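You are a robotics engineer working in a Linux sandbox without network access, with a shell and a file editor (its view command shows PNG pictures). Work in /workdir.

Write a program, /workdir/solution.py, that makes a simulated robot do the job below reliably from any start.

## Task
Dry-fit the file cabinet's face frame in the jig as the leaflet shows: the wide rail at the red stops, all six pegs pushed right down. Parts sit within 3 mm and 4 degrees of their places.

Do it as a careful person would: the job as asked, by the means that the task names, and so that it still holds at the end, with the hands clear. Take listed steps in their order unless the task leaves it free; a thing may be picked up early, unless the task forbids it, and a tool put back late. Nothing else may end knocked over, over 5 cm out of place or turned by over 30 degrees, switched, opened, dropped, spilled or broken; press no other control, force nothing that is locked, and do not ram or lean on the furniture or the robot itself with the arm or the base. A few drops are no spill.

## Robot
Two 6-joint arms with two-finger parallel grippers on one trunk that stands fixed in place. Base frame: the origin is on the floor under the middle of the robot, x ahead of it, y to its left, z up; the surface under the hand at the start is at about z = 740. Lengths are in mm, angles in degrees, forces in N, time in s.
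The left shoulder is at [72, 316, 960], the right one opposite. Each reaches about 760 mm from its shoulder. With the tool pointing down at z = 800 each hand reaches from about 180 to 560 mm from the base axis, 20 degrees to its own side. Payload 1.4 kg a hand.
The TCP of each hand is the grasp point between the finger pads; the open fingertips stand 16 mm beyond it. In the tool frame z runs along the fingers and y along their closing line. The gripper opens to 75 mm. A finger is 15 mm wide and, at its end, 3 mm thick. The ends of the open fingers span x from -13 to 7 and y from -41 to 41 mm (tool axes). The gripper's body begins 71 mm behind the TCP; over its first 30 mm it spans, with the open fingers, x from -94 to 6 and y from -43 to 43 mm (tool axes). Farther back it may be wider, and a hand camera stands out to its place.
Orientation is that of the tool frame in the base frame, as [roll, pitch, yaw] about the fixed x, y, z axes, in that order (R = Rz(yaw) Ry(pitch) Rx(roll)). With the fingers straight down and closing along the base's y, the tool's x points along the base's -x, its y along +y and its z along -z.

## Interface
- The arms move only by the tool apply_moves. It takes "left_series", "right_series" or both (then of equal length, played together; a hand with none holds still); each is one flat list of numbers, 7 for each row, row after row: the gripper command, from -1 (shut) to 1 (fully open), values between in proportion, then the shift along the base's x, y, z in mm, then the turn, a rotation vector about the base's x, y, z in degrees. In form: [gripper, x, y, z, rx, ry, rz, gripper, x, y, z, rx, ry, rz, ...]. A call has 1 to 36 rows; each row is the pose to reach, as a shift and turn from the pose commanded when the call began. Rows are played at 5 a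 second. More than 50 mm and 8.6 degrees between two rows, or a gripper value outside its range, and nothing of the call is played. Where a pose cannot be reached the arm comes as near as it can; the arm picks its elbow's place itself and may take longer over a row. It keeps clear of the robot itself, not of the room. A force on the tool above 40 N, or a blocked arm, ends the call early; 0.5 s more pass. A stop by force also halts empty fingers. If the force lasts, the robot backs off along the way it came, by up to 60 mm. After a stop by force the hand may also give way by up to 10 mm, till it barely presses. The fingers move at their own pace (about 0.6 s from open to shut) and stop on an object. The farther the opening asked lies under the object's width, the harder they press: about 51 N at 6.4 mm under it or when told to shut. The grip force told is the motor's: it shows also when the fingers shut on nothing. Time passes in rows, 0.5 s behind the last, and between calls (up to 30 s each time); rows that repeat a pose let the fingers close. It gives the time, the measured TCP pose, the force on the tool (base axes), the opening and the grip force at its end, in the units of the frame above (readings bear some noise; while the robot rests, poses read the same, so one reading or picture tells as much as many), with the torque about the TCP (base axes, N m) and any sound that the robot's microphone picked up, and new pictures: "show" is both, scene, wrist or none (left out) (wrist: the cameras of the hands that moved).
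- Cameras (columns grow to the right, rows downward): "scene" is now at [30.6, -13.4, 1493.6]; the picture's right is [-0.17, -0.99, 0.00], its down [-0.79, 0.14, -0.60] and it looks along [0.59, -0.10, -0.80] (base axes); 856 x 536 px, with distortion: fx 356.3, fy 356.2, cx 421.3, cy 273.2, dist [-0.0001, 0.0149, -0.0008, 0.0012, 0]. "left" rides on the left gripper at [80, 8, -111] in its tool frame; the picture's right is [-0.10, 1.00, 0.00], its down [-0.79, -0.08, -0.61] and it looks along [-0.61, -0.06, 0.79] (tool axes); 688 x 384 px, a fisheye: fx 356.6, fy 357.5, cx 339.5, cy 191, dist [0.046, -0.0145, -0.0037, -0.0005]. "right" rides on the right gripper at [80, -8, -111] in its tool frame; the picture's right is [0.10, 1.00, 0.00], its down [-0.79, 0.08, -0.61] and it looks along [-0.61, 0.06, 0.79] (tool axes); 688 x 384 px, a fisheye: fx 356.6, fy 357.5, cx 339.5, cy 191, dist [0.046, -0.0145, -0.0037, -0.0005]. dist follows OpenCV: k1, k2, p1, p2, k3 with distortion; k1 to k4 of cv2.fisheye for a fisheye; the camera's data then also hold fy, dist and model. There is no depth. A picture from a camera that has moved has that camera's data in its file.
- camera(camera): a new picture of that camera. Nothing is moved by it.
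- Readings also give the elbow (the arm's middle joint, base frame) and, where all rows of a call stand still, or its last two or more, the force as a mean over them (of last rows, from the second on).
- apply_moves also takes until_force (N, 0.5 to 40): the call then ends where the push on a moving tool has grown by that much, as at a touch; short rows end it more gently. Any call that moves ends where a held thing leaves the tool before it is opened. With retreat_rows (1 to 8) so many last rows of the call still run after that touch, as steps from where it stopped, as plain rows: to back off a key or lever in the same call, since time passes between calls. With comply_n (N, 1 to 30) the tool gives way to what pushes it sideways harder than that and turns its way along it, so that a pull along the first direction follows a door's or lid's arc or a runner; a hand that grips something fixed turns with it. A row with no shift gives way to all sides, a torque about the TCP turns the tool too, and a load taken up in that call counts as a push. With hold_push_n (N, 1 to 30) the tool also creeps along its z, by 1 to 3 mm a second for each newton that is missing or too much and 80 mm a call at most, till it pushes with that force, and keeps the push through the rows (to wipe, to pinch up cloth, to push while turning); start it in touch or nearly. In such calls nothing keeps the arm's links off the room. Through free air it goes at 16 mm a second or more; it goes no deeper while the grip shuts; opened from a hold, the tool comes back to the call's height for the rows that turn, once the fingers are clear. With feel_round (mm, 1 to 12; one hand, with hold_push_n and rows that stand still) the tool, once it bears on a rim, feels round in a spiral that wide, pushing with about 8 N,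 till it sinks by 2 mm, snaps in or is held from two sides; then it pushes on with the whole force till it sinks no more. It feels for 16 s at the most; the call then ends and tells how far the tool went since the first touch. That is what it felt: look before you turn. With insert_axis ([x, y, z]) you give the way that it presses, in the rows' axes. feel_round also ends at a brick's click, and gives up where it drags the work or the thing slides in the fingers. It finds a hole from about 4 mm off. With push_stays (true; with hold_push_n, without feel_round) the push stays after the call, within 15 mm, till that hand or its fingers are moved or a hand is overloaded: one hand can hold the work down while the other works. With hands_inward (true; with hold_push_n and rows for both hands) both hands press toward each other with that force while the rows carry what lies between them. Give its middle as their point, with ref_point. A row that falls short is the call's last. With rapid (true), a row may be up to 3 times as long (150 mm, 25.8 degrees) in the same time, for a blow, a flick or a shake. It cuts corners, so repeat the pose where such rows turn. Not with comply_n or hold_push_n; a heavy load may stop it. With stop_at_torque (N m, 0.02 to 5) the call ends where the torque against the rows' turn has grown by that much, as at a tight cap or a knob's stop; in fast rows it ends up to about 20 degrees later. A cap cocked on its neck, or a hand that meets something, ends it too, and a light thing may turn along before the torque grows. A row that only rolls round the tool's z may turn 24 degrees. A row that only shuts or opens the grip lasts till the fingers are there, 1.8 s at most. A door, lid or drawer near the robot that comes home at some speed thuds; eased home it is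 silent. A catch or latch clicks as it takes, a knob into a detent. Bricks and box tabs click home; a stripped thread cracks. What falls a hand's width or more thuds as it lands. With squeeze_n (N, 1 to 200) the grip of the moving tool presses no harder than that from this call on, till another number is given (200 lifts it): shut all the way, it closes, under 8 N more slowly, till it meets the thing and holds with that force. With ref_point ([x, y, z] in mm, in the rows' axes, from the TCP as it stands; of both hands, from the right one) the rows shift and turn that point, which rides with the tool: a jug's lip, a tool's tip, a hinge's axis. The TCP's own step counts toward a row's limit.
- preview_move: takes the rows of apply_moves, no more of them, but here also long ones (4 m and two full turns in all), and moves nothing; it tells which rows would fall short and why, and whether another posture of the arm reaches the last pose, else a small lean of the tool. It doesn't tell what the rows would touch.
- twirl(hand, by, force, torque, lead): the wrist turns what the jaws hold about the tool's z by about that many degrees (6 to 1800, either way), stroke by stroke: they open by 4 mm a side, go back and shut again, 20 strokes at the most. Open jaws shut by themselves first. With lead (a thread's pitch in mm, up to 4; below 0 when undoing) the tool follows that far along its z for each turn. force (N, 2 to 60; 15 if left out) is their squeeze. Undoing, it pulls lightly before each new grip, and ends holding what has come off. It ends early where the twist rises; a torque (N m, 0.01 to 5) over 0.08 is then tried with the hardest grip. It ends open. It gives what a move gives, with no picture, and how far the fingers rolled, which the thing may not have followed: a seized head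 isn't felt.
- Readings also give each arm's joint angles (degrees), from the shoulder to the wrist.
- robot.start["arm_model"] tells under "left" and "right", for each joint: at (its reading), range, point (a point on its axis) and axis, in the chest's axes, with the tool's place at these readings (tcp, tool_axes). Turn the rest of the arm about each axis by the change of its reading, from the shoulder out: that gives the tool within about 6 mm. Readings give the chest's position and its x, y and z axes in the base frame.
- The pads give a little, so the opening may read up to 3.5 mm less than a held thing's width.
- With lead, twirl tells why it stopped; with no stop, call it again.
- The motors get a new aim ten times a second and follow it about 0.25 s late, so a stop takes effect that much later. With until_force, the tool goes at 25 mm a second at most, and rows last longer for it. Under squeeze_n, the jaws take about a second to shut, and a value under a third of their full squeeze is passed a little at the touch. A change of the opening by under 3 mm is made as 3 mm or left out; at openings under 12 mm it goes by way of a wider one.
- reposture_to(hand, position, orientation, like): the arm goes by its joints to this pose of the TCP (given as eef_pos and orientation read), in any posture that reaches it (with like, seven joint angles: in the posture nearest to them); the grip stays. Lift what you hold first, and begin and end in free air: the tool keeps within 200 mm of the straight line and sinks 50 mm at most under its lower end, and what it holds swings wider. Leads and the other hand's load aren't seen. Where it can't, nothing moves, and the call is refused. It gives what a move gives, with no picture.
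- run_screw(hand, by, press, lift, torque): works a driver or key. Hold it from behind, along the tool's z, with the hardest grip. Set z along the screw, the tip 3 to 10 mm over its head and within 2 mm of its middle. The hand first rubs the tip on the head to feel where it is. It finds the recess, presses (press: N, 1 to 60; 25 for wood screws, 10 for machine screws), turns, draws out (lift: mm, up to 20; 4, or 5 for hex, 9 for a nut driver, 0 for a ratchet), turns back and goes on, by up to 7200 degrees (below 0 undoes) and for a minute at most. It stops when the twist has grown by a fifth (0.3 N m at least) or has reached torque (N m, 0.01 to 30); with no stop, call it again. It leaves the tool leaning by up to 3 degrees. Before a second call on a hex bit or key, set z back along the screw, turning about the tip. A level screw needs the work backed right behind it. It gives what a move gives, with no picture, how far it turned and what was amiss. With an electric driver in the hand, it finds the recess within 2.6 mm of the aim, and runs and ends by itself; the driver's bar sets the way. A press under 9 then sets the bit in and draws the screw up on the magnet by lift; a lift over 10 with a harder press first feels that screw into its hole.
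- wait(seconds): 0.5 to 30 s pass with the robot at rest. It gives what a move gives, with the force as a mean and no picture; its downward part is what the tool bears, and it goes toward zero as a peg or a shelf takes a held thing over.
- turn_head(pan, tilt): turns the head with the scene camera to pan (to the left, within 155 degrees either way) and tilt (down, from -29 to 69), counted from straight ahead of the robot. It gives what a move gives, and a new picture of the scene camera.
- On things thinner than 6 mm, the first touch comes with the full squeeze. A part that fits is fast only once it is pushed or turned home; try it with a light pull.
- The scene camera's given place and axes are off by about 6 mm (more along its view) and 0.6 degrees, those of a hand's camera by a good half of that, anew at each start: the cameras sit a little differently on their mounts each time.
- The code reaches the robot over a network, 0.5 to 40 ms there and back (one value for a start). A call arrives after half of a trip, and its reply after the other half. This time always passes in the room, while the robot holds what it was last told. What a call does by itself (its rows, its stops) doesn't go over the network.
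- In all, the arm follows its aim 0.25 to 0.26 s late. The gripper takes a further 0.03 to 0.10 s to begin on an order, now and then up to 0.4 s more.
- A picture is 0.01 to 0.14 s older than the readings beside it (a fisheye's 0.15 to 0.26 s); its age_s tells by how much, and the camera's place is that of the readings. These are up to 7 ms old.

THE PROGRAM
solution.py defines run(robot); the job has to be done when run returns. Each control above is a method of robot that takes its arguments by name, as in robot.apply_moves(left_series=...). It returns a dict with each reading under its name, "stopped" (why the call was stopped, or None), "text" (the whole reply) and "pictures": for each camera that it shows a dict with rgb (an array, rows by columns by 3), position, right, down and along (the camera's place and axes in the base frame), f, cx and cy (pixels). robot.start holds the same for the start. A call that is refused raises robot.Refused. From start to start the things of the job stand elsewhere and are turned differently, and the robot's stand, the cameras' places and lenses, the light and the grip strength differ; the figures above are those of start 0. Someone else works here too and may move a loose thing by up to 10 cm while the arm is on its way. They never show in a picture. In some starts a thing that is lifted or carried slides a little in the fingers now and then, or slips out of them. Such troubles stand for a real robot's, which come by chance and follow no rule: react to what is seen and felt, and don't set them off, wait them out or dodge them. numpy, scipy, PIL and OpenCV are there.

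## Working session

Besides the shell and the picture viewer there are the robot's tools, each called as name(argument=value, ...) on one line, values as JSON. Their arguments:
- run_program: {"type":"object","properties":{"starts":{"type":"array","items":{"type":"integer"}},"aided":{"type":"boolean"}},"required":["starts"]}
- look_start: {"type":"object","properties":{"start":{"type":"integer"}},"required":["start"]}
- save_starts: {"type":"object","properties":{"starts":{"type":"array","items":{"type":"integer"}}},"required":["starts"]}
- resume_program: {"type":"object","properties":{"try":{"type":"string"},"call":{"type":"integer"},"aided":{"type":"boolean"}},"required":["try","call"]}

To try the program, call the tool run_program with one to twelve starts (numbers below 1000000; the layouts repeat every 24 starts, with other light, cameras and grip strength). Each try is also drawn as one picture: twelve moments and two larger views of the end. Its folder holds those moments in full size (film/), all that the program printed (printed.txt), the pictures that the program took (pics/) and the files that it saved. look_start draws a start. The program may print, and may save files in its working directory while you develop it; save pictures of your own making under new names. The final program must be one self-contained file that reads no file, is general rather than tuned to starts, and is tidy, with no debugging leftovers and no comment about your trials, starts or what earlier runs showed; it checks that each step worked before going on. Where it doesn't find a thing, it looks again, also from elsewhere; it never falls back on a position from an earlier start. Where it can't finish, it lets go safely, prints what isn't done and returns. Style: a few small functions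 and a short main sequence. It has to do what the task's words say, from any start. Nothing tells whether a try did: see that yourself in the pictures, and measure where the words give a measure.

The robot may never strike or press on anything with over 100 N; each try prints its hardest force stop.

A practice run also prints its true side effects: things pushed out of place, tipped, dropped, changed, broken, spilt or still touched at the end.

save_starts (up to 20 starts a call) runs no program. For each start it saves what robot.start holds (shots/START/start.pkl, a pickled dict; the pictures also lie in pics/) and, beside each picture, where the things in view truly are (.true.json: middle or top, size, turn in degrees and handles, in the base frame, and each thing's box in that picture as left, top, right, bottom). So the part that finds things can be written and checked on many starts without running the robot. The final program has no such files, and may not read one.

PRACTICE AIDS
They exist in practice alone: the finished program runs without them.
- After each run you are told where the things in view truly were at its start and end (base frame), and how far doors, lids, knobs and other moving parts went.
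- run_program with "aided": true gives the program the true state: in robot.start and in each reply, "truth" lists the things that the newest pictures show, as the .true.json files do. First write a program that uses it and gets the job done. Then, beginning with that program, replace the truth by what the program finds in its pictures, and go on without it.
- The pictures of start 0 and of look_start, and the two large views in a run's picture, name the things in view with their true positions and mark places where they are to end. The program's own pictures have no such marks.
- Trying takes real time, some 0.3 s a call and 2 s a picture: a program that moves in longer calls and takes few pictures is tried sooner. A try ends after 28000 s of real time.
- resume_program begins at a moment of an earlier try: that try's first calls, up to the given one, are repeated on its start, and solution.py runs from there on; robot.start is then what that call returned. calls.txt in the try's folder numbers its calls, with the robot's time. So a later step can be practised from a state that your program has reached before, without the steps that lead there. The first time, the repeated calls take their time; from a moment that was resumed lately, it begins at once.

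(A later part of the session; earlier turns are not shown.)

```bash
cd /workdir && sed -n 1230,1610p solution.py
```

```text
def travel(bench, hand, goal):
    """Bring a hand to a pose, with the other hand out of the way."""
    park(bench, next(other for other in bench.hands if other is not hand))
    hand.move(route(bench, hand, goal), CARRYING if hand.held else FREE)


def inspect(bench, points, distance, least_tilt=-30):
    """Bring a hand's camera to where it sees these points; gives the hand."""
    hand, tool = lookout(bench, points, distance, least_tilt)
    hand.gap = 75
    travel(bench, hand, tool)
    return hand


def look_at(bench, hand, thing):
    """See exactly where a thing is, in the fingers or under them."""
    level = thing.pose[2, 2] ** 2 > 0.99999
    if thing is hand.held:
        leeways = IN_HAND
    elif thing.name == "peg":
        leeways = [2, 2, 0.5, 0, 0, 8 * (not level)], [5, 5, 2, 0, 0, 20 * (not level)]
    else:
        leeways = np.array([[2, 2, 3, 3, 0.7, 0.4], [8, 5, 4, 6, 1, 1.5]]) * ([1, 1, 0.2, 0, 0, 1] if level else 1)
    scene = [] if thing.name == "peg" else [bench.picture()]
    view = bench.look(hand, thing, leeways, scene)
    if scene and thing is not hand.held and abs(best_slide([view, *scene], thing, bench.things(thing))) > 8:
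        thing.lose()
        raise Trouble(f"the {thing.name} has been moved along its length")


def grasp(bench, hand, thing, tool):
    """Close the fingers on a thing, with the tool at this pose."""
    grip, hand.gap = inv(thing.pose) @ tool, thing.width + 16
    travel(bench, hand, over(tool))
    look_at(bench, hand, thing)
    tool = thing.pose @ grip
    way = twist(over(tool), tool)[:3]
    if not hand.creep(tool, 13, way / norm(way)):
        raise Trouble(f"something is in the way to the {thing.name}")
    hand.grip(0)
    if not -4 < hand.opening - thing.width < 1.5:
        thing.lose()
        raise Trouble(f"the fingers did not close on the {thing.name}")
    off = twist(np.eye(4), inv(tool) @ hand.pose) * [1, 0, 1, 0, 1, 0]
    hand.held, hand.hold, thing.last = thing, inv(grip @ twisted(np.eye(4), off)), thing.pose


def carry(bench, hand, goal):
    """Lift the held thing, and bring it over its goal."""
    thing = hand.held
    height = min((HOVER, 15), key=lambda z: crowding(apply(raised(thing.pose, z + 15), thing.skin()), [PLATE]))
    hand.move([over(hand.pose, height)])
    travel(bench, hand, raised(goal @ inv(hand.hold), HOVER + 10))
    hand.move([raised(goal @ inv(hand.hold), HOVER)])


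def lower(hand, goal):
    """Set the held thing down on an open surface."""
    tool = goal @ inv(hand.hold)
    hand.creep(raised(tool, 4), 12)
    hand.press(tool, [-PUSH * UP])


def tip_in(bench, hand, goal, side):
    """Start the held part into a tight place: tip it so that one edge dips in, slide that to the far wall, right it."""
    thing, tool = hand.held, goal @ inv(hand.hold)
    entry, push, pull = (17, 4, 2.8) if thing.name == "peg" else (4, PUSH, 3.5)
    leans, across = side * np.array([10, -10, 5, -5]), tool[:3, 1] * [1, 1, 0] / norm(tool[:2, 1])
    ways = np.outer(np.sign(leans), across)
    edges = apply(goal, [(0, 0, thing.low[0, 2])]) + ways * thing.width / 2
    tipped = twisted(tool, np.c_[-ways * min(thing.width / 4, 5), np.outer(leans, np.cross(UP, across))], edges)
    costs = hindrance(bench, hand, raised(tipped, entry), thing.width, thing) + [0, 0.2, 0.6, 0.8]
    costs += strain(hand, hand.bent(hand.as_read(tipped), pull * ways))
    tipped, push, pull = tipped[costs.argmin()], -push * UP, pull * ways[costs.argmin()]
    hand.move([raised(tipped, 35)])
    hand.creep(raised(tipped, 23), 7)
    hand.press(raised(tipped, entry), [push])
    hand.press(raised(tipped, entry), [push + pull] * 2)
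    hand.press(raised(tool, entry - 1), [push + pull, push + pull / 2])
    hand.press(raised(tool, max(entry - 8, 0)), [push] * 2)
    return -hand.miss(tool)[2] < (17.5 if thing.name == "peg" else 12) and norm(hand.miss(tool)[:2]) < 8


def work_down(hand, goal):
    """Push the held part down while a growing sideways force swings round; gives how high it still stands."""
    tool, angles = goal @ inv(hand.hold), np.radians(np.arange(0, 360, 45))
    circle = np.r_[np.c_[np.cos(angles), np.sin(angles), 0 * angles], [0 * UP]]
    for swing, push in ((3, PUSH), (4, PUSH), (5, PUSH), (5, 6)):
        height = -hand.miss(tool)[2]
        if height < 1.5:
            break
        if height > 12 and swing > 4:
            return height
        hand.press(raised(tool, max(height - 4, 0)), swing * circle - push * UP)
    hand.press(tool, [-8 * UP] * 2)
    return -hand.miss(tool)[2]


def insert(bench, hand, goal):
    """Fit the held part into its place. Further tries vary a peg's distance from the camera, which is least sure."""
    thing = hand.held
    for side, offset in ((1, 0), (-1, 3), (1, -3), (-1, 0)):
        look_at(bench, hand, thing)
        aim = pose(*np.cross(UP, hand.pose[:3, 1]) * offset * (thing.name == "peg")) @ goal
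        if tip_in(bench, hand, aim, side) and work_down(hand, aim) < (12 if thing.name == "peg" else 0):
            return
        hand.press(hand.pose, [0 * UP])
        hand.move([raised(hand.pose, 10), raised(goal @ inv(hand.hold), HOVER)])
    raise Trouble(f"the {thing.name} would not go in")


def let_go(hand):
    """Ease off, open the fingers, draw them out and lift them clear."""
    hand.held = None
    hand.press(hand.pose, [0 * UP])
    if hand.gap == 0:
        hand.grip(hand.opening + 18)
    out = UP - hand.pose[2, 1] * hand.pose[:3, 1]
    clear = pose(*25 * out / norm(out)) @ hand.pose
    hand.move([clear, raised(clear, HOVER - 15)])


def bring(bench, thing, goals, dislike):
    """Take a thing to the easiest of the goals, or to a resting place on the way there; gives the hand if at a goal.

    Goals with no dislike are tight places that it is fitted into; at the others it is just set down."""
    hand, tool, end = plan(bench, thing, goals, dislike)
    reached = np.all(goals == end, (1, 2))
    grasp(bench, hand, thing, tool)
    carry(bench, hand, end)
    if np.any(reached & (dislike == 0)):
        insert(bench, hand, end)
    else:
        look_at(bench, hand, thing)
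        lower(hand, end)
    let_go(hand)
    thing.pose = end
    return hand if reached.any() else None


def pushing_spot(stile, goal):
    """Where to push a stile that lies on a stop: the way, the spot's place in the end, and how far off to begin."""
    lie = inv(goal) @ stile.pose
    aside = apply(lie, [(150, 0, 0), (-150, 0, 0)])[:, 1] + 0.6 * stile.width * lie[2, 1]
    if np.abs(aside).max() > 2.5:
        outward = np.array([0, np.sign(aside.sum()), 0])
        spot = outward * 19 + [-100 * np.diff(np.abs(aside))[0] / np.abs(aside).sum(), 0, 0]
    else:
        outward = np.array([np.sign(lie[2, 0]), 0, 0])
        spot = outward * 245
    way, end = -goal[:3, :3] @ outward, apply(goal, [spot])[0]
    return way, end, (end - apply(stile.pose, [spot])[0]) @ way + 8


def nudge(bench, stile, goal):
    """With shut fingertips, push a stile off the stop that it lies on."""
    way, end, gap = pushing_spot(stile, goal)
    heading, tilt, height = (a.ravel() for a in np.meshgrid(np.arange(-180, 180, 15), np.arange(-30, 56, 10), (5, 8, 12)))
    tools = tool_pose(*end[:2], end[2] + height, heading, tilt) @ pose(-6 * np.sign(tilt), 0, -16)
    points = gripper_points(0)
    skin = apply(tools, points) - end
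    front = np.where(skin[..., 2] < 28, skin @ way, -99).max(1)
    bearing = np.where((np.abs(skin[..., 2] - 13.5) < 3.5) & (points[:, 2] > -5), skin @ way, -99).max(1)
    starts = twisted(tools, np.outer(-front - gap, [*way, 0, 0, 0]))
    tools = twisted(tools, np.outer(3 * min(stile.tries, 4) - bearing, [*way, 0, 0, 0]))
    hand, k = easiest(bench, starts, 0,
                      lambda hand: (front - bearing) / 6 + strain(hand, hand.bent(hand.as_read(tools), 3 * way)))
    hand.gap = 0
    travel(bench, hand, raised(starts[k], HOVER))
    bench.look(hand)
    if hand.creep(starts[k], 13):
        hand.creep(tools[k], 4, way)
    hand.move([starts[k], raised(starts[k], HOVER)])


def examine(bench, bar, place):
    """See from near by how a bar lies about its place."""
    bar.pose = place
    hand = inspect(bench, apply(place, bar.skin()), 320)
    bar.lose()
    views = [bench.look(hand), bench.picture()]
    guesses = [(place @ pose(y=-roll / 2, z=abs(roll) / 3, roll=-roll), [2, 4, 4, 3, 1, 0.6]) for roll in (0, -12, 12)]
    share, found = best_fit(views, bar, guesses, bench.things(bar))
    bar.pose = found if share > GOOD_FIT else None
    if bar.pose is None:
        raise Trouble(f"the {bar.name} is not about its place")
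    if seated(bar, place):
        bar.pose = pose(*found[:2, 3], place[2, 3], yaw_of(found))


def examine_peg(bench, hand, peg):
    """See how deep a peg sits in the hole under the hand; that takes a view from the side."""
    sight = (hand.pose @ hand.mount - peg.pose)[:3, 3]
    if sight[2] > 0.93 * norm(sight):
        hand = inspect(bench, apply(peg.pose, peg.skin()), 220, 0)
    view = bench.look(hand)
    holes = [place for name, place in places(bench) if name == "peg"]
    hole = min(holes, key=lambda place: norm(place[:, 3] - peg.pose[:, 3]))
    guesses = [(raised(hole, height), [0.7, 0.7, 1.5, 1, 1, 0]) for height in (0, LAP, THICK)]
    share, peg.pose = best_fit([view], peg, guesses, bench.things(peg))
    if share < 0.5:
        peg.pose = hole
        peg.lose()
        raise Trouble("the peg is not in its hole")
    if height_over(peg, hole) < 5:
        peg.pose = hole


def back_off(hand):
    """Draw a hand away from the plate if it is so near that the robot may refuse to move it."""
    skin, shifts = apply(hand.read, gripper_points(hand.opening)), 25 * pose(yaw=np.arange(0, 360, 15))[:, :3, 0]
    if PLATE.distance(skin).min() < 15:
        hand.move([pose(*shifts[PLATE.distance(skin + shifts[:, None]).min(1).argmax()]) @ hand.pose])


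def recover(bench):
    """After a trouble: put down on the board what is still held, and lift the hands clear."""
    for hand in bench.hands:
        hand.note(bench.robot.wait(seconds=1))
        thing = hand.held
        if thing and hand.opening > thing.width - 5:
            spots = np.concatenate([resting_places(bench, thing, 300), [thing.last]])
            goal = spots[hindrance(bench, hand, spots @ inv(hand.hold), thing.width + 16, thing).argmin()]
            with contextlib.suppress(Trouble):
                carry(bench, hand, goal)
            with contextlib.suppress(Trouble):
                lower(hand, raised(thing.pose, goal[2, 3] - thing.pose[2, 3]))
        if thing or hand.pose[2, 3] < TABLE + 70:
            with contextlib.suppress(Trouble):
                let_go(hand)
        with contextlib.suppress(Trouble):
            back_off(hand)
        if thing:
            thing.lose()
            bench.views = []


# ---------------------------------------------------------------- the job

HEAD_POSES = [(0, 60), (0, 52), (-12, 60), (12, 60)]


def find_lost(bench, view, *also):
    """Search the newest view for lost bars (every other time only from near by), and all fresh views for lost pegs."""
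    lost = [bar for bar in bench.bars if bar.pose is None and (view.fisheye or bar.tries % 2 == 0)]
    find_bars([view, *also], lost, bench.things())
    if bench.holder.pose is None:
        find_holder(view, bench.holder, bench.things())
    lost = [peg for peg in bench.pegs if peg.pose is None]
    if lost and view.fisheye and bench.holder.pose is not None:
        sockets = [raised(place, z) for name, place in places(bench) if name == "peg" for z in (0, LAP)]
        sockets += list(bench.holder.pose @ pose(HOLDER_X, 0, 26))
        table = (np.abs(GRID - bench.jig.pose[:2, 3] + [12, 0]) < [247, 640]).all(2)
        area = table & (np.abs(GRID) > PLATE.high[0, :2] - 8).any(2)
        for peg, found in zip(lost, find_pegs(bench.views, bench.things(), np.array(sockets), area, len(lost))):
            peg.pose = found.pose


def overview(bench, attempt):
    """With the hands out of the way, check in the scene camera's picture what is known, and search it for the rest."""
    for hand in bench.hands:
        park(bench, hand)
    if bench.jig is None:
        pan, tilt = HEAD_POSES[attempt % len(HEAD_POSES)]
        bench.robot.turn_head(pan=pan, tilt=tilt)
    scene = bench.picture()
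    for piece in bench.things(PLATE, bench.jig, *bench.pegs):
        share, amount = agreement([scene], [piece], bench.things(piece))[piece]
        if share < 0.5 and amount > 15:
            piece.lose()
    find_lost(bench, scene)
    bench.views = [view for view in bench.views[-1:] if view.fisheye] + [scene]
    return scene


def search_near(bench, scene, attempt):
    """Search with the hands' cameras for what is still lost: where it was last, by the holder, all over the table."""
    parts = bench.bars + bench.pegs + [bench.holder]
    spots = [part.last[:2, 3] for part in parts if part.pose is None and part.last is not None]
    if bench.holder.pose is not None:
        spots += list(apply(bench.holder.pose, [(70, 20, 0), (-130, 20, 0)])[:, :2])
    spots += list(apply(bench.jig.pose, [(x, y, 0) for y in range(560, -561, -160) for x in (-140, 100)])[:, :2])
    for x, y in spots + np.random.default_rng(attempt).normal(size=(len(spots), 2)) * min(4 * attempt, 30):
        if any(part.pose is None for part in parts):
            hand = inspect(bench, np.array([(x + u, y + v, TABLE) for u in (-80, 0, 80) for v in (-80, 0, 80)]), 300)
            find_lost(bench, bench.look(hand), scene)


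def survey(bench):
    """Find out where all the parts are, and the hands if that is not yet known."""
    attempt = next(bench.surveys)
    scene = overview(bench, attempt)
    for hand in bench.hands[::-1]:
        if hand.tint is None:
            hand.gap = 75
            travel(bench, hand, tool_pose(340, (250 - 50 * (attempt % 3)) * hand.side, 930, -10 * hand.side))
            bench.look(hand)
    search_near(bench, scene, attempt)
    for bar in bench.bars:
        bar.tries += bar.pose is None
        if bar.pose is None and bar.tries < 6:
            raise Trouble(f"a {bar.name} is not in sight")


def choose(bench, name, place):
    """The part to work on, and whether it is about its place; loose ones on the jig or near the red stops go first."""
    at, red_end = part_at(bench, name, place), (bench.jig.pose @ pose(y=RAIL_Y[0]))[1, 3]

    def rank(part):
        beside = abs(part.pose[1, 3] - bench.jig.pose[1, 3]) > 270
        off_jig = beside and bench.jig.distance(apply(part.pose, part.skin())).min() > 2
        return part.tries // 4 * (name == "peg"), off_jig, abs(part.pose[1, 3] - red_end)

    part = at or min(loose_parts(bench, name), key=rank, default=None)
    if part is None or part.tries > 15:
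        raise Trouble(f"there is no {name} left to try")
    part.tries += 1
    return part, bool(at)


def fit_bar(bench, name, place):
    """One step with a bar: roll it right way up, push it off a stop, or bring it toward its place."""
    bar, near = choose(bench, name, place)
    goals, dislike = stile_goals(bench.jig, place) if name == "stile" else (place[None], np.zeros(1))
    if bar.quarter:
        if bring(bench, bar, *tipping_goals(bench, bar)):
            bar.lose()
            survey(bench)
    elif near and name == "stile" and bar.tries % 5:
        nudge(bench, bar, place)
        examine(bench, bar, place)
    elif bring(bench, bar, goals, dislike):
        examine(bench, bar, place)


def fit_peg(bench, holes):
    """One step with a peg: push down one that stands proud, or bring a loose one toward one of the holes."""
    holes = sorted(holes, key=lambda hole: not part_at(bench, "peg", hole))
    peg, near = choose(bench, "peg", holes[0])
    if near:
        hand, tool, hole = plan(bench, peg, holes[0][None], np.zeros(1))
        grasp(bench, hand, peg, tool)
        work_down(hand, hole)
        let_go(hand)
        peg.pose = hole
    else:
        hand = bring(bench, peg, np.array(holes), np.zeros(len(holes)))
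    if hand:
        examine_peg(bench, hand, peg)


def assemble(bench):
    """Fill the open places in the leaflet's order."""
    while todo := open_places(bench):
        if todo[0][0] == "peg":
            fit_peg(bench, [place for _, place in todo])
        else:
            fit_bar(bench, *todo[0])


def run(robot):
    """Survey and assemble until a survey finds everything in place."""
    bench = Bench(robot)
    for _ in range(20):
        try:
            survey(bench)
            if not open_places(bench):
                break
            assemble(bench)
        except (Trouble, ValueError) as trouble:
            print("Starting over with a new look:", trouble)
            recover(bench)
    for hand in bench.hands:
        with contextlib.suppress(Trouble):
            park(bench, hand)
    left = [name for name, _ in open_places(bench)] if bench.jig else ["all parts"]
    print("Not in place: " + ", ".join(left) if left else "The face frame is fitted and pegged.")
```

run_program(starts=[1012,1013,1014,1015,1016,1017,1018,1019,1020,1021,1022,1023], aided=false)

```text
start 1012: the program ran to its end; ended at 803 s after 474 calls; force stops 0; side effects: none; picture: runs/033_start1012/film.png
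truly, at the start (base frame, mm): maple stile middle [481.0, 400.0, 750.0], turned 0.0 degrees; maple stile middle [554.0, -267.0, 750.0], turned -2.0 degrees; wide maple rail middle [459.0, 479.0, 749.0], turned -92.0 degrees; narrow maple rail middle [480.0, -338.0, 749.0], turned -92.0 degrees; narrow maple rail middle [502.0, -449.0, 749.0], turned -77.0 degrees; walnut peg middle [315.0, 639.0, 760.0], turned 150.0 degrees; walnut peg middle [514.0, 610.0, 760.0], turned -140.0 degrees; walnut peg middle [429.0, 555.0, 766.0], turned -90.0 degrees; walnut peg middle [471.0, 555.0, 766.0], turned -90.0 degrees; walnut peg middle [513.0, 555.0, 766.0], turned -90.0 degrees; walnut peg middle [555.0, 555.0, 766.0], turned -90.0 degrees
truly, at the end (base frame, mm): maple stile middle [301.0, 70.0, 762.0], turned -90.0 degrees; maple stile middle [663.0, 70.0, 762.0], turned -90.0 degrees; wide maple rail middle [482.0, 278.0, 761.0], turned -90.0 degrees; narrow maple rail middle [482.0, -31.0, 761.0], turned -90.0 degrees; narrow maple rail middle [482.0, -143.0, 761.0], turned -90.0 degrees; walnut peg middle [663.0, -143.0, 772.0], turned -56.0 degrees; walnut peg middle [663.0, -31.0, 772.0], turned 179.0 degrees; walnut peg middle [301.0, 278.0, 772.0], turned 144.0 degrees; walnut peg middle [663.0, 279.0, 772.0], turned -90.0 degrees; walnut peg middle [301.0, -143.0, 772.0], turned 36.0 degrees; walnut peg middle [301.0, -31.0, 772.0], turned 141.0 degrees; plywood partition middle [425.0, -790.0, 794.0], turned -90.0 degrees
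The face frame is fitted and pegged.

start 1013: the program ran to its end; ended at 936 s after 523 calls; force stops 0; side effects: none; picture: runs/033_start1013/film.png
truly, at the start (base frame, mm): maple stile middle [403.0, 243.0, 750.0], turned 3.0 degrees; maple stile middle [384.0, -399.0, 750.0], turned -2.0 degrees; wide maple rail middle [453.0, 327.0, 749.0], turned -92.0 degrees; narrow maple rail middle [370.0, -468.0, 749.0], turned -92.0 degrees; narrow maple rail middle [413.0, -584.0, 749.0], turned 85.0 degrees; walnut peg middle [176.0, 455.0, 760.0], turned 1.0 degrees; walnut peg middle [240.0, 472.0, 760.0], turned -79.0 degrees; walnut peg middle [329.0, 405.0, 766.0], turned -90.0 degrees; walnut peg middle [371.0, 405.0, 766.0], turned -90.0 degrees; walnut peg middle [413.0, 405.0, 766.0], turned -90.0 degrees; walnut peg middle [455.0, 405.0, 766.0], turned -90.0 degrees
truly, at the end (base frame, mm): maple stile middle [201.0, -80.0, 762.0], turned -90.0 degrees; maple stile middle [563.0, -80.0, 762.0], turned -90.0 degrees; wide maple rail middle [381.0, 128.0, 761.0], turned -90.0 degrees; narrow maple rail middle [382.0, -181.0, 761.0], turned -90.0 degrees; narrow maple rail middle [382.0, -294.0, 761.0], turned 90.0 degrees; walnut peg middle [563.0, -294.0, 772.0], turned -124.0 degrees; walnut peg middle [563.0, -181.0, 772.0], turned 119.0 degrees; walnut peg middle [201.0, 128.0, 772.0], turned -121.0 degrees; walnut peg middle [200.0, -294.0, 772.0], turned 159.0 degrees; walnut peg middle [563.0, 128.0, 772.0], turned -91.0 degrees; walnut peg middle [201.0, -181.0, 772.0], turned -142.0 degrees
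The face frame is fitted and pegged.

start 1014: the program ran to its end; ended at 777 s after 426 calls; force stops 0; side effects: none; picture: runs/033_start1014/film.png
truly, at the start (base frame, mm): maple stile middle [438.0, 349.0, 750.0], turned 2.0 degrees; maple stile middle [422.0, -314.0, 750.0], turned 179.0 degrees; wide maple rail middle [369.0, 425.0, 749.0], turned -89.0 degrees; narrow maple rail middle [407.0, -407.0, 749.0], turned -81.0 degrees; narrow maple rail middle [394.0, -525.0, 749.0], turned -94.0 degrees; walnut peg middle [334.0, 596.0, 760.0], turned -35.0 degrees; walnut peg middle [287.0, 505.0, 766.0], turned -90.0 degrees; walnut peg middle [329.0, 505.0, 766.0], turned -90.0 degrees; walnut peg middle [371.0, 505.0, 766.0], turned -90.0 degrees; walnut peg middle [521.0, 505.0, 760.0], turned 113.0 degrees; walnut peg middle [455.0, 505.0, 766.0], turned -90.0 degrees
truly, at the end (base frame, mm): maple stile middle [201.0, 20.0, 762.0], turned -90.0 degrees; maple stile middle [563.0, 20.0, 762.0], turned -90.0 degrees; wide maple rail middle [381.0, 228.0, 761.0], turned -90.0 degrees; narrow maple rail middle [382.0, -81.0, 761.0], turned -90.0 degrees; narrow maple rail middle [381.0, -194.0, 761.0], turned -90.0 degrees; walnut peg middle [563.0, -194.0, 772.0], turned 156.0 degrees; walnut peg middle [200.0, -194.0, 772.0], turned -50.0 degrees; walnut peg middle [200.0, 228.0, 772.0], turned 161.0 degrees; walnut peg middle [201.0, -81.0, 772.0], turned -52.0 degrees; walnut peg middle [562.0, 228.0, 772.0], turned 84.0 degrees; walnut peg middle [563.0, -81.0, 772.0], turned -170.0 degrees; plywood partition middle [325.0, -840.0, 794.0], turned -90.0 degrees; thin back panel middle [405.0, -780.0, 791.0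], turned 0.0 degrees
The face frame is fitted and pegged.

start 1015: the program ran to its end; ended at 866 s after 459 calls; force stops 0; side effects: none; picture: runs/033_start1015/film.png
truly, at the start (base frame, mm): maple stile middle [431.0, 333.0, 750.0], turned 1.0 degrees; maple stile middle [448.0, -305.0, 750.0], turned 1.0 degrees; wide maple rail middle [414.0, 434.0, 749.0], turned -89.0 degrees; narrow maple rail middle [398.0, -384.0, 749.0], turned -88.0 degrees; narrow maple rail middle [381.0, -495.0, 749.0], turned -105.0 degrees; walnut peg middle [268.0, 576.0, 760.0], turned 27.0 degrees; walnut peg middle [287.0, 505.0, 766.0], turned -90.0 degrees; walnut peg middle [329.0, 505.0, 766.0], turned -90.0 degrees; walnut peg middle [371.0, 505.0, 766.0], turned -90.0 degrees; walnut peg middle [413.0, 505.0, 766.0], turned -90.0 degrees; walnut peg middle [455.0, 505.0, 766.0], turned -90.0 degrees
truly, at the end (base frame, mm): maple stile middle [201.0, 20.0, 762.0], turned -90.0 degrees; maple stile middle [563.0, 20.0, 762.0], turned -90.0 degrees; wide maple rail middle [382.0, 228.0, 761.0], turned -90.0 degrees; narrow maple rail middle [382.0, -81.0, 761.0], turned -90.0 degrees; narrow maple rail middle [382.0, -194.0, 761.0], turned -90.0 degrees; walnut peg middle [563.0, -82.0, 772.0], turned -23.0 degrees; walnut peg middle [563.0, 228.0, 772.0], turned 59.0 degrees; walnut peg middle [201.0, 228.0, 772.0], turned 164.0 degrees; walnut peg middle [201.0, -81.0, 772.0], turned -127.0 degrees; walnut peg middle [563.0, -194.0, 772.0], turned 21.0 degrees; walnut peg middle [200.0, -194.0, 772.0], turned 30.0 degrees; plywood partition middle [325.0, -840.0, 794.0], turned -90.0 degrees; thin back panel middle [405.0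, -780.0, 791.0], turned 0.0 degrees
The face frame is fitted and pegged.

start 1016: the program ran to its end; ended at 796 s after 461 calls; force stops 0; side effects: none; picture: runs/033_start1016/film.png
truly, at the start (base frame, mm): maple stile middle [460.0, 395.0, 750.0], turned 0.0 degrees; maple stile middle [500.0, -269.0, 750.0], turned 2.0 degrees; wide maple rail middle [446.0, 462.0, 749.0], turned -91.0 degrees; narrow maple rail middle [453.0, -365.0, 749.0], turned -92.0 degrees; narrow maple rail middle [513.0, -438.0, 749.0], turned -91.0 degrees; walnut peg middle [251.0, 628.0, 760.0], turned 43.0 degrees; walnut peg middle [333.0, 583.0, 760.0], turned -63.0 degrees; walnut peg middle [379.0, 555.0, 766.0], turned -90.0 degrees; walnut peg middle [421.0, 555.0, 766.0], turned -90.0 degrees; walnut peg middle [491.0, 525.0, 760.0], turned -105.0 degrees; walnut peg middle [505.0, 555.0, 766.0], turned -90.0 degrees
truly, at the end (base frame, mm): maple stile middle [251.0, 70.0, 762.0], turned -90.0 degrees; maple stile middle [613.0, 70.0, 762.0], turned -90.0 degrees; wide maple rail middle [432.0, 278.0, 761.0], turned -90.0 degrees; narrow maple rail middle [432.0, -31.0, 761.0], turned -90.0 degrees; narrow maple rail middle [432.0, -144.0, 761.0], turned -90.0 degrees; walnut peg middle [613.0, -143.0, 772.0], turned -117.0 degrees; walnut peg middle [613.0, -31.0, 772.0], turned 169.0 degrees; walnut peg middle [251.0, -31.0, 772.0], turned 69.0 degrees; walnut peg middle [613.0, 278.0, 772.0], turned -89.0 degrees; walnut peg middle [251.0, 278.0, 772.0], turned -31.0 degrees; walnut peg middle [251.0, -144.0, 772.0], turned 58.0 degrees; plywood partition middle [375.0, -790.0, 794.0], turned -90.0 degrees; thin back panel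 middle [455.0, -730.0, 791.0], turned 0.0 degrees; right grooved side middle [375.0, -850.0, 794.0], turned -90.0 degrees
The face frame is fitted and pegged.

start 1017: the program ran to its end; ended at 1001 s after 552 calls; force stops 0; side effects: none; picture: runs/033_start1017/film.png
truly, at the start (base frame, mm): maple stile middle [490.0, 252.0, 750.0], turned 1.0 degrees; maple stile middle [433.0, -418.0, 750.0], turned 0.0 degrees; wide maple rail middle [430.0, 325.0, 749.0], turned -90.0 degrees; narrow maple rail middle [396.0, -480.0, 749.0], turned -92.0 degrees; narrow maple rail middle [488.0, -604.0, 749.0], turned -100.0 degrees; walnut peg middle [347.0, 466.0, 760.0], turned -175.0 degrees; walnut peg middle [234.0, 391.0, 760.0], turned 176.0 degrees; walnut peg middle [379.0, 405.0, 766.0], turned -90.0 degrees; walnut peg middle [445.0, 375.0, 760.0], turned 58.0 degrees; walnut peg middle [463.0, 405.0, 766.0], turned -90.0 degrees; walnut peg middle [505.0, 405.0, 766.0], turned -90.0 degrees
truly, at the end (base frame, mm): maple stile middle [251.0, -80.0, 762.0], turned -90.0 degrees; maple stile middle [613.0, -80.0, 762.0], turned -90.0 degrees; wide maple rail middle [431.0, 128.0, 761.0], turned -90.0 degrees; narrow maple rail middle [431.0, -181.0, 761.0], turned -90.0 degrees; narrow maple rail middle [431.0, -294.0, 761.0], turned -90.0 degrees; walnut peg middle [613.0, -182.0, 772.0], turned 7.0 degrees; walnut peg middle [250.0, -181.0, 772.0], turned -39.0 degrees; walnut peg middle [613.0, -294.0, 772.0], turned 70.0 degrees; walnut peg middle [251.0, 128.0, 772.0], turned 146.0 degrees; walnut peg middle [250.0, -294.0, 772.0], turned 28.0 degrees; walnut peg middle [612.0, 127.0, 772.0], turned -88.0 degrees
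Starting over with a new look: the left arm stopped: stopped in row 7 (left hand): the held thing left the tool; the commanded pose is now the measured one
The face frame is fitted and pegged.

start 1018: the program ran to its end; ended at 946 s after 523 calls; force stops 0; side effects: none; picture: runs/033_start1018/film.png
truly, at the start (base frame, mm): maple stile middle [591.0, 246.0, 750.0], turned 0.0 degrees; maple stile middle [530.0, -399.0, 750.0], turned -2.0 degrees; wide maple rail middle [488.0, 311.0, 749.0], turned -89.0 degrees; narrow maple rail middle [523.0, -489.0, 749.0], turned -83.0 degrees; narrow maple rail middle [576.0, -606.0, 749.0], turned -87.0 degrees; walnut peg middle [410.0, 471.0, 760.0], turned -138.0 degrees; walnut peg middle [387.0, 405.0, 766.0], turned -90.0 degrees; walnut peg middle [429.0, 405.0, 766.0], turned -90.0 degrees; walnut peg middle [477.0, 377.0, 760.0], turned -116.0 degrees; walnut peg middle [513.0, 405.0, 766.0], turned -90.0 degrees; walnut peg middle [555.0, 405.0, 766.0], turned -90.0 degrees
truly, at the end (base frame, mm): maple stile middle [301.0, -80.0, 762.0], turned -90.0 degrees; maple stile middle [663.0, -80.0, 762.0], turned -90.0 degrees; wide maple rail middle [482.0, 128.0, 761.0], turned -90.0 degrees; narrow maple rail middle [482.0, -181.0, 761.0], turned -90.0 degrees; narrow maple rail middle [481.0, -294.0, 761.0], turned -90.0 degrees; walnut peg middle [662.0, -294.0, 772.0], turned 0.0 degrees; walnut peg middle [300.0, -294.0, 772.0], turned -111.0 degrees; walnut peg middle [301.0, -181.0, 772.0], turned -110.0 degrees; walnut peg middle [301.0, 128.0, 772.0], turned -28.0 degrees; walnut peg middle [663.0, -181.0, 772.0], turned -139.0 degrees; walnut peg middle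 [664.0, 128.0, 772.0], turned 170.0 degrees
The face frame is fitted and pegged.

start 1019: the program ran to its end; ended at 951 s after 538 calls; force stops 0; side effects: none; picture: runs/033_start1019/film.png
truly, at the start (base frame, mm): maple stile middle [587.0, 342.0, 750.0], turned -3.0 degrees; maple stile middle [486.0, -304.0, 750.0], turned 4.0 degrees; wide maple rail middle [544.0, 415.0, 749.0], turned -90.0 degrees; narrow maple rail middle [490.0, -379.0, 749.0], turned -89.0 degrees; narrow maple rail middle [474.0, -476.0, 749.0], turned 79.0 degrees; walnut peg middle [280.0, 495.0, 760.0], turned -86.0 degrees; walnut peg middle [373.0, 533.0, 760.0], turned 158.0 degrees; walnut peg middle [429.0, 505.0, 766.0], turned -90.0 degrees; walnut peg middle [491.0, 473.0, 760.0], turned -40.0 degrees; walnut peg middle [513.0, 505.0, 766.0], turned -90.0 degrees; walnut peg middle [555.0, 505.0, 766.0], turned -90.0 degrees
truly, at the end (base frame, mm): maple stile middle [301.0, 20.0, 762.0], turned -90.0 degrees; maple stile middle [663.0, 20.0, 762.0], turned -90.0 degrees; wide maple rail middle [481.0, 228.0, 761.0], turned -90.0 degrees; narrow maple rail middle [482.0, -81.0, 761.0], turned -90.0 degrees; narrow maple rail middle [481.0, -194.0, 761.0], turned 90.0 degrees; walnut peg middle [301.0, -80.0, 772.0], turned 146.0 degrees; walnut peg middle [662.0, -81.0, 772.0], turned -62.0 degrees; walnut peg middle [663.0, 229.0, 772.0], turned -70.0 degrees; walnut peg middle [300.0, 228.0, 772.0], turned 52.0 degrees; walnut peg middle [662.0, -193.0, 772.0], turned 169.0 degrees; walnut peg middle [300.0, -194.0, 772.0], turned -60.0 degrees
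Starting over with a new look: the right arm stopped: stopped in row 6 (right hand): the held thing left the tool; the commanded pose is now the measured one
Starting over with a new look: the narrow rail is not where it was
The face frame is fitted and pegged.

start 1020: the program ran to its end; ended at 870 s after 486 calls; force stops 0; side effects: none; picture: runs/033_start1020/film.png
truly, at the start (base frame, mm): maple stile middle [437.0, 331.0, 750.0], turned 1.0 degrees; maple stile middle [459.0, -310.0, 750.0], turned 0.0 degrees; wide maple rail middle [376.0, 422.0, 749.0], turned -88.0 degrees; narrow maple rail middle [376.0, -386.0, 749.0], turned -93.0 degrees; narrow maple rail middle [388.0, -492.0, 749.0], turned -97.0 degrees; walnut peg middle [273.0, 554.0, 760.0], turned 98.0 degrees; walnut peg middle [250.0, 478.0, 760.0], turned -23.0 degrees; walnut peg middle [329.0, 505.0, 766.0], turned -90.0 degrees; walnut peg middle [371.0, 505.0, 766.0], turned -90.0 degrees; walnut peg middle [413.0, 505.0, 766.0], turned -90.0 degrees; walnut peg middle [455.0, 505.0, 766.0], turned -90.0 degrees
truly, at the end (base frame, mm): maple stile middle [201.0, 20.0, 762.0], turned -90.0 degrees; maple stile middle [563.0, 20.0, 762.0], turned -90.0 degrees; wide maple rail middle [381.0, 228.0, 761.0], turned -90.0 degrees; narrow maple rail middle [381.0, -80.0, 761.0], turned -90.0 degrees; narrow maple rail middle [381.0, -193.0, 761.0], turned -90.0 degrees; walnut peg middle [562.0, -81.0, 772.0], turned 38.0 degrees; walnut peg middle [200.0, 228.0, 772.0], turned 7.0 degrees; walnut peg middle [562.0, 228.0, 772.0], turned -55.0 degrees; walnut peg middle [200.0, -193.0, 772.0], turned -141.0 degrees; walnut peg middle [562.0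, -194.0, 772.0], turned 113.0 degrees; walnut peg middle [200.0, -81.0, 772.0], turned 29.0 degrees; plywood partition middle [325.0, -840.0, 794.0], turned -90.0 degrees; thin back panel middle [405.0, -780.0, 791.0], turned 0.0 degrees
Starting over with a new look: the right arm stopped: stopped in row 5 (right hand): the held thing left the tool; the commanded pose is now the measured one
The face frame is fitted and pegged.

start 1021: the program ran to its end; ended at 765 s after 452 calls; force stops 0; side effects: none; picture: runs/033_start1021/film.png
truly, at the start (base frame, mm): maple stile middle [583.0, 431.0, 750.0], turned -2.0 degrees; maple stile middle [543.0, -205.0, 750.0], turned -1.0 degrees; wide maple rail middle [445.0, 524.0, 749.0], turned -88.0 degrees; narrow maple rail middle [506.0, -283.0, 749.0], turned -87.0 degrees; narrow maple rail middle [472.0, -374.0, 749.0], turned -84.0 degrees; walnut peg middle [251.0, 665.0, 760.0], turned 171.0 degrees; walnut peg middle [387.0, 605.0, 766.0], turned -90.0 degrees; walnut peg middle [429.0, 605.0, 766.0], turned -90.0 degrees; walnut peg middle [471.0, 605.0, 766.0], turned -90.0 degrees; walnut peg middle [513.0, 605.0, 766.0], turned -90.0 degrees; walnut peg middle [555.0, 605.0, 766.0], turned -90.0 degrees; thin back panel middle [505.0, -680.0, 791.0], turned 0.0 degrees; plywood partition middle [425.0, -740.0, 794.0], turned -90.0 degrees
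truly, at the end (base frame, mm): maple stile middle [301.0, 120.0, 762.0], turned -90.0 degrees; maple stile middle [663.0, 120.0, 762.0], turned -90.0 degrees; wide maple rail middle [482.0, 328.0, 761.0], turned -90.0 degrees; narrow maple rail middle [482.0, 19.0, 761.0], turned -90.0 degrees; narrow maple rail middle [481.0, -93.0, 761.0], turned -90.0 degrees; walnut peg middle [662.0, -94.0, 772.0], turned 81.0 degrees; walnut peg middle [300.0, -93.0, 772.0], turned 11.0 degrees; walnut peg middle [301.0, 19.0, 772.0], turned -141.0 degrees; walnut peg middle [663.0, 328.0, 772.0], turned -94.0 degrees; walnut peg middle [663.0, 19.0, 772.0], turned -152.0 degrees; walnut peg middle [301.0, 328.0, 772.0], turned -79.0 degrees; plywood partition middle [425.0, -740.0, 794.0], turned -90.0 degrees; right grooved side middle [425.0, -800.0, 794.0], turned -90.0 degrees; thin back panel middle [505.0, -680.0, 791.0], turned 0.0 degrees
The face frame is fitted and pegged.

start 1022: the program ran to its end; ended at 1151 s after 601 calls; force stops 0; side effects: none; picture: runs/033_start1022/film.png
truly, at the start (base frame, mm): maple stile middle [513.0, 248.0, 750.0], turned 3.0 degrees; maple stile middle [509.0, -418.0, 750.0], turned 1.0 degrees; wide maple rail middle [492.0, 334.0, 749.0], turned -92.0 degrees; narrow maple rail middle [516.0, -484.0, 749.0], turned -91.0 degrees; narrow maple rail middle [546.0, -577.0, 749.0], turned -79.0 degrees; walnut peg middle [303.0, 493.0, 760.0], turned -28.0 degrees; walnut peg middle [513.0, 476.0, 760.0], turned 56.0 degrees; walnut peg middle [429.0, 405.0, 766.0], turned -90.0 degrees; walnut peg middle [471.0, 405.0, 766.0], turned -90.0 degrees; walnut peg middle [513.0, 405.0, 766.0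], turned -90.0 degrees; walnut peg middle [555.0, 405.0, 766.0], turned -90.0 degrees
truly, at the end (base frame, mm): maple stile middle [301.0, -80.0, 762.0], turned -90.0 degrees; maple stile middle [663.0, -80.0, 762.0], turned -90.0 degrees; wide maple rail middle [482.0, 128.0, 761.0], turned -90.0 degrees; narrow maple rail middle [481.0, -181.0, 761.0], turned -90.0 degrees; narrow maple rail middle [481.0, -295.0, 761.0], turned -90.0 degrees; walnut peg middle [663.0, -182.0, 772.0], turned -101.0 degrees; walnut peg middle [663.0, -294.0, 772.0], turned -146.0 degrees; walnut peg middle [301.0, 128.0, 772.0], turned -89.0 degrees; walnut peg middle [663.0, 128.0, 772.0], turned -138.0 degrees; walnut peg middle [301.0, -295.0, 772.0], turned -13.0 degrees; walnut peg middle [301.0, -182.0, 772.0], turned -101.0 degrees
Starting over with a new look: the stile is not about its place
The face frame is fitted and pegged.

start 1023: the program ran to its end; ended at 753 s after 431 calls; force stops 0; side effects: none; picture: runs/033_start1023/film.png
truly, at the start (base frame, mm): maple stile middle [486.0, 384.0, 750.0], turned 0.0 degrees; maple stile middle [477.0, -251.0, 750.0], turned 1.0 degrees; wide maple rail middle [422.0, 462.0, 749.0], turned -92.0 degrees; narrow maple rail middle [415.0, -341.0, 749.0], turned -97.0 degrees; narrow maple rail middle [581.0, -432.0, 749.0], turned -93.0 degrees; walnut peg middle [236.0, 562.0, 760.0], turned -76.0 degrees; walnut peg middle [204.0, 627.0, 760.0], turned -29.0 degrees; walnut peg middle [379.0, 555.0, 766.0], turned -90.0 degrees; walnut peg middle [407.0, 528.0, 760.0], turned 105.0 degrees; walnut peg middle [458.0, 530.0, 760.0], turned 62.0 degrees; walnut peg middle [505.0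, 555.0, 766.0], turned -90.0 degrees; thin back panel middle [455.0, -730.0, 791.0], turned 0.0 degrees
truly, at the end (base frame, mm): maple stile middle [251.0, 70.0, 762.0], turned -90.0 degrees; maple stile middle [613.0, 70.0, 762.0], turned -90.0 degrees; wide maple rail middle [431.0, 278.0, 761.0], turned -90.0 degrees; narrow maple rail middle [432.0, -31.0, 761.0], turned -90.0 degrees; narrow maple rail middle [431.0, -144.0, 761.0], turned -90.0 degrees; walnut peg middle [613.0, -31.0, 772.0], turned -125.0 degrees; walnut peg middle [612.0, -144.0, 772.0], turned 170.0 degrees; walnut peg middle [250.0, -143.0, 772.0], turned -51.0 degrees; walnut peg middle [250.0, 278.0, 772.0], turned 175.0 degrees; walnut peg middle [251.0, -31.0, 772.0], turned 32.0 degrees; walnut peg middle [612.0, 278.0, 772.0], turned 9.0 degrees; plywood partition middle [375.0, -790.0, 794.0], turned -90.0 degrees; thin back panel middle [455.0, -730.0, 791.0], turned 0.0 degrees; right grooved side middle [375.0, -850.0, 794.0], turned -90.0 degrees
The face frame is fitted and pegged.
```

```bash
cd /workdir && for s in 1001 1004; do echo == $s; ls runs/032_start$s; grep -n -i -E "left the tool|thud|stopped" runs/032_start$s/calls.txt | cut -c1-300; head -3 runs/032_start$s/calls.txt | cut -c1-200; done
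```

```text
== 1001
calls.txt
film
film.png
pics
printed.txt
solution.py
1 6.4 s apply_moves
2 14.0 s apply_moves
3 14.9 s apply_moves
== 1004
calls.txt
film
film.png
pics
printed.txt
solution.py
1 6.5 s apply_moves
2 12.9 s apply_moves
3 14.0 s turn_head
```

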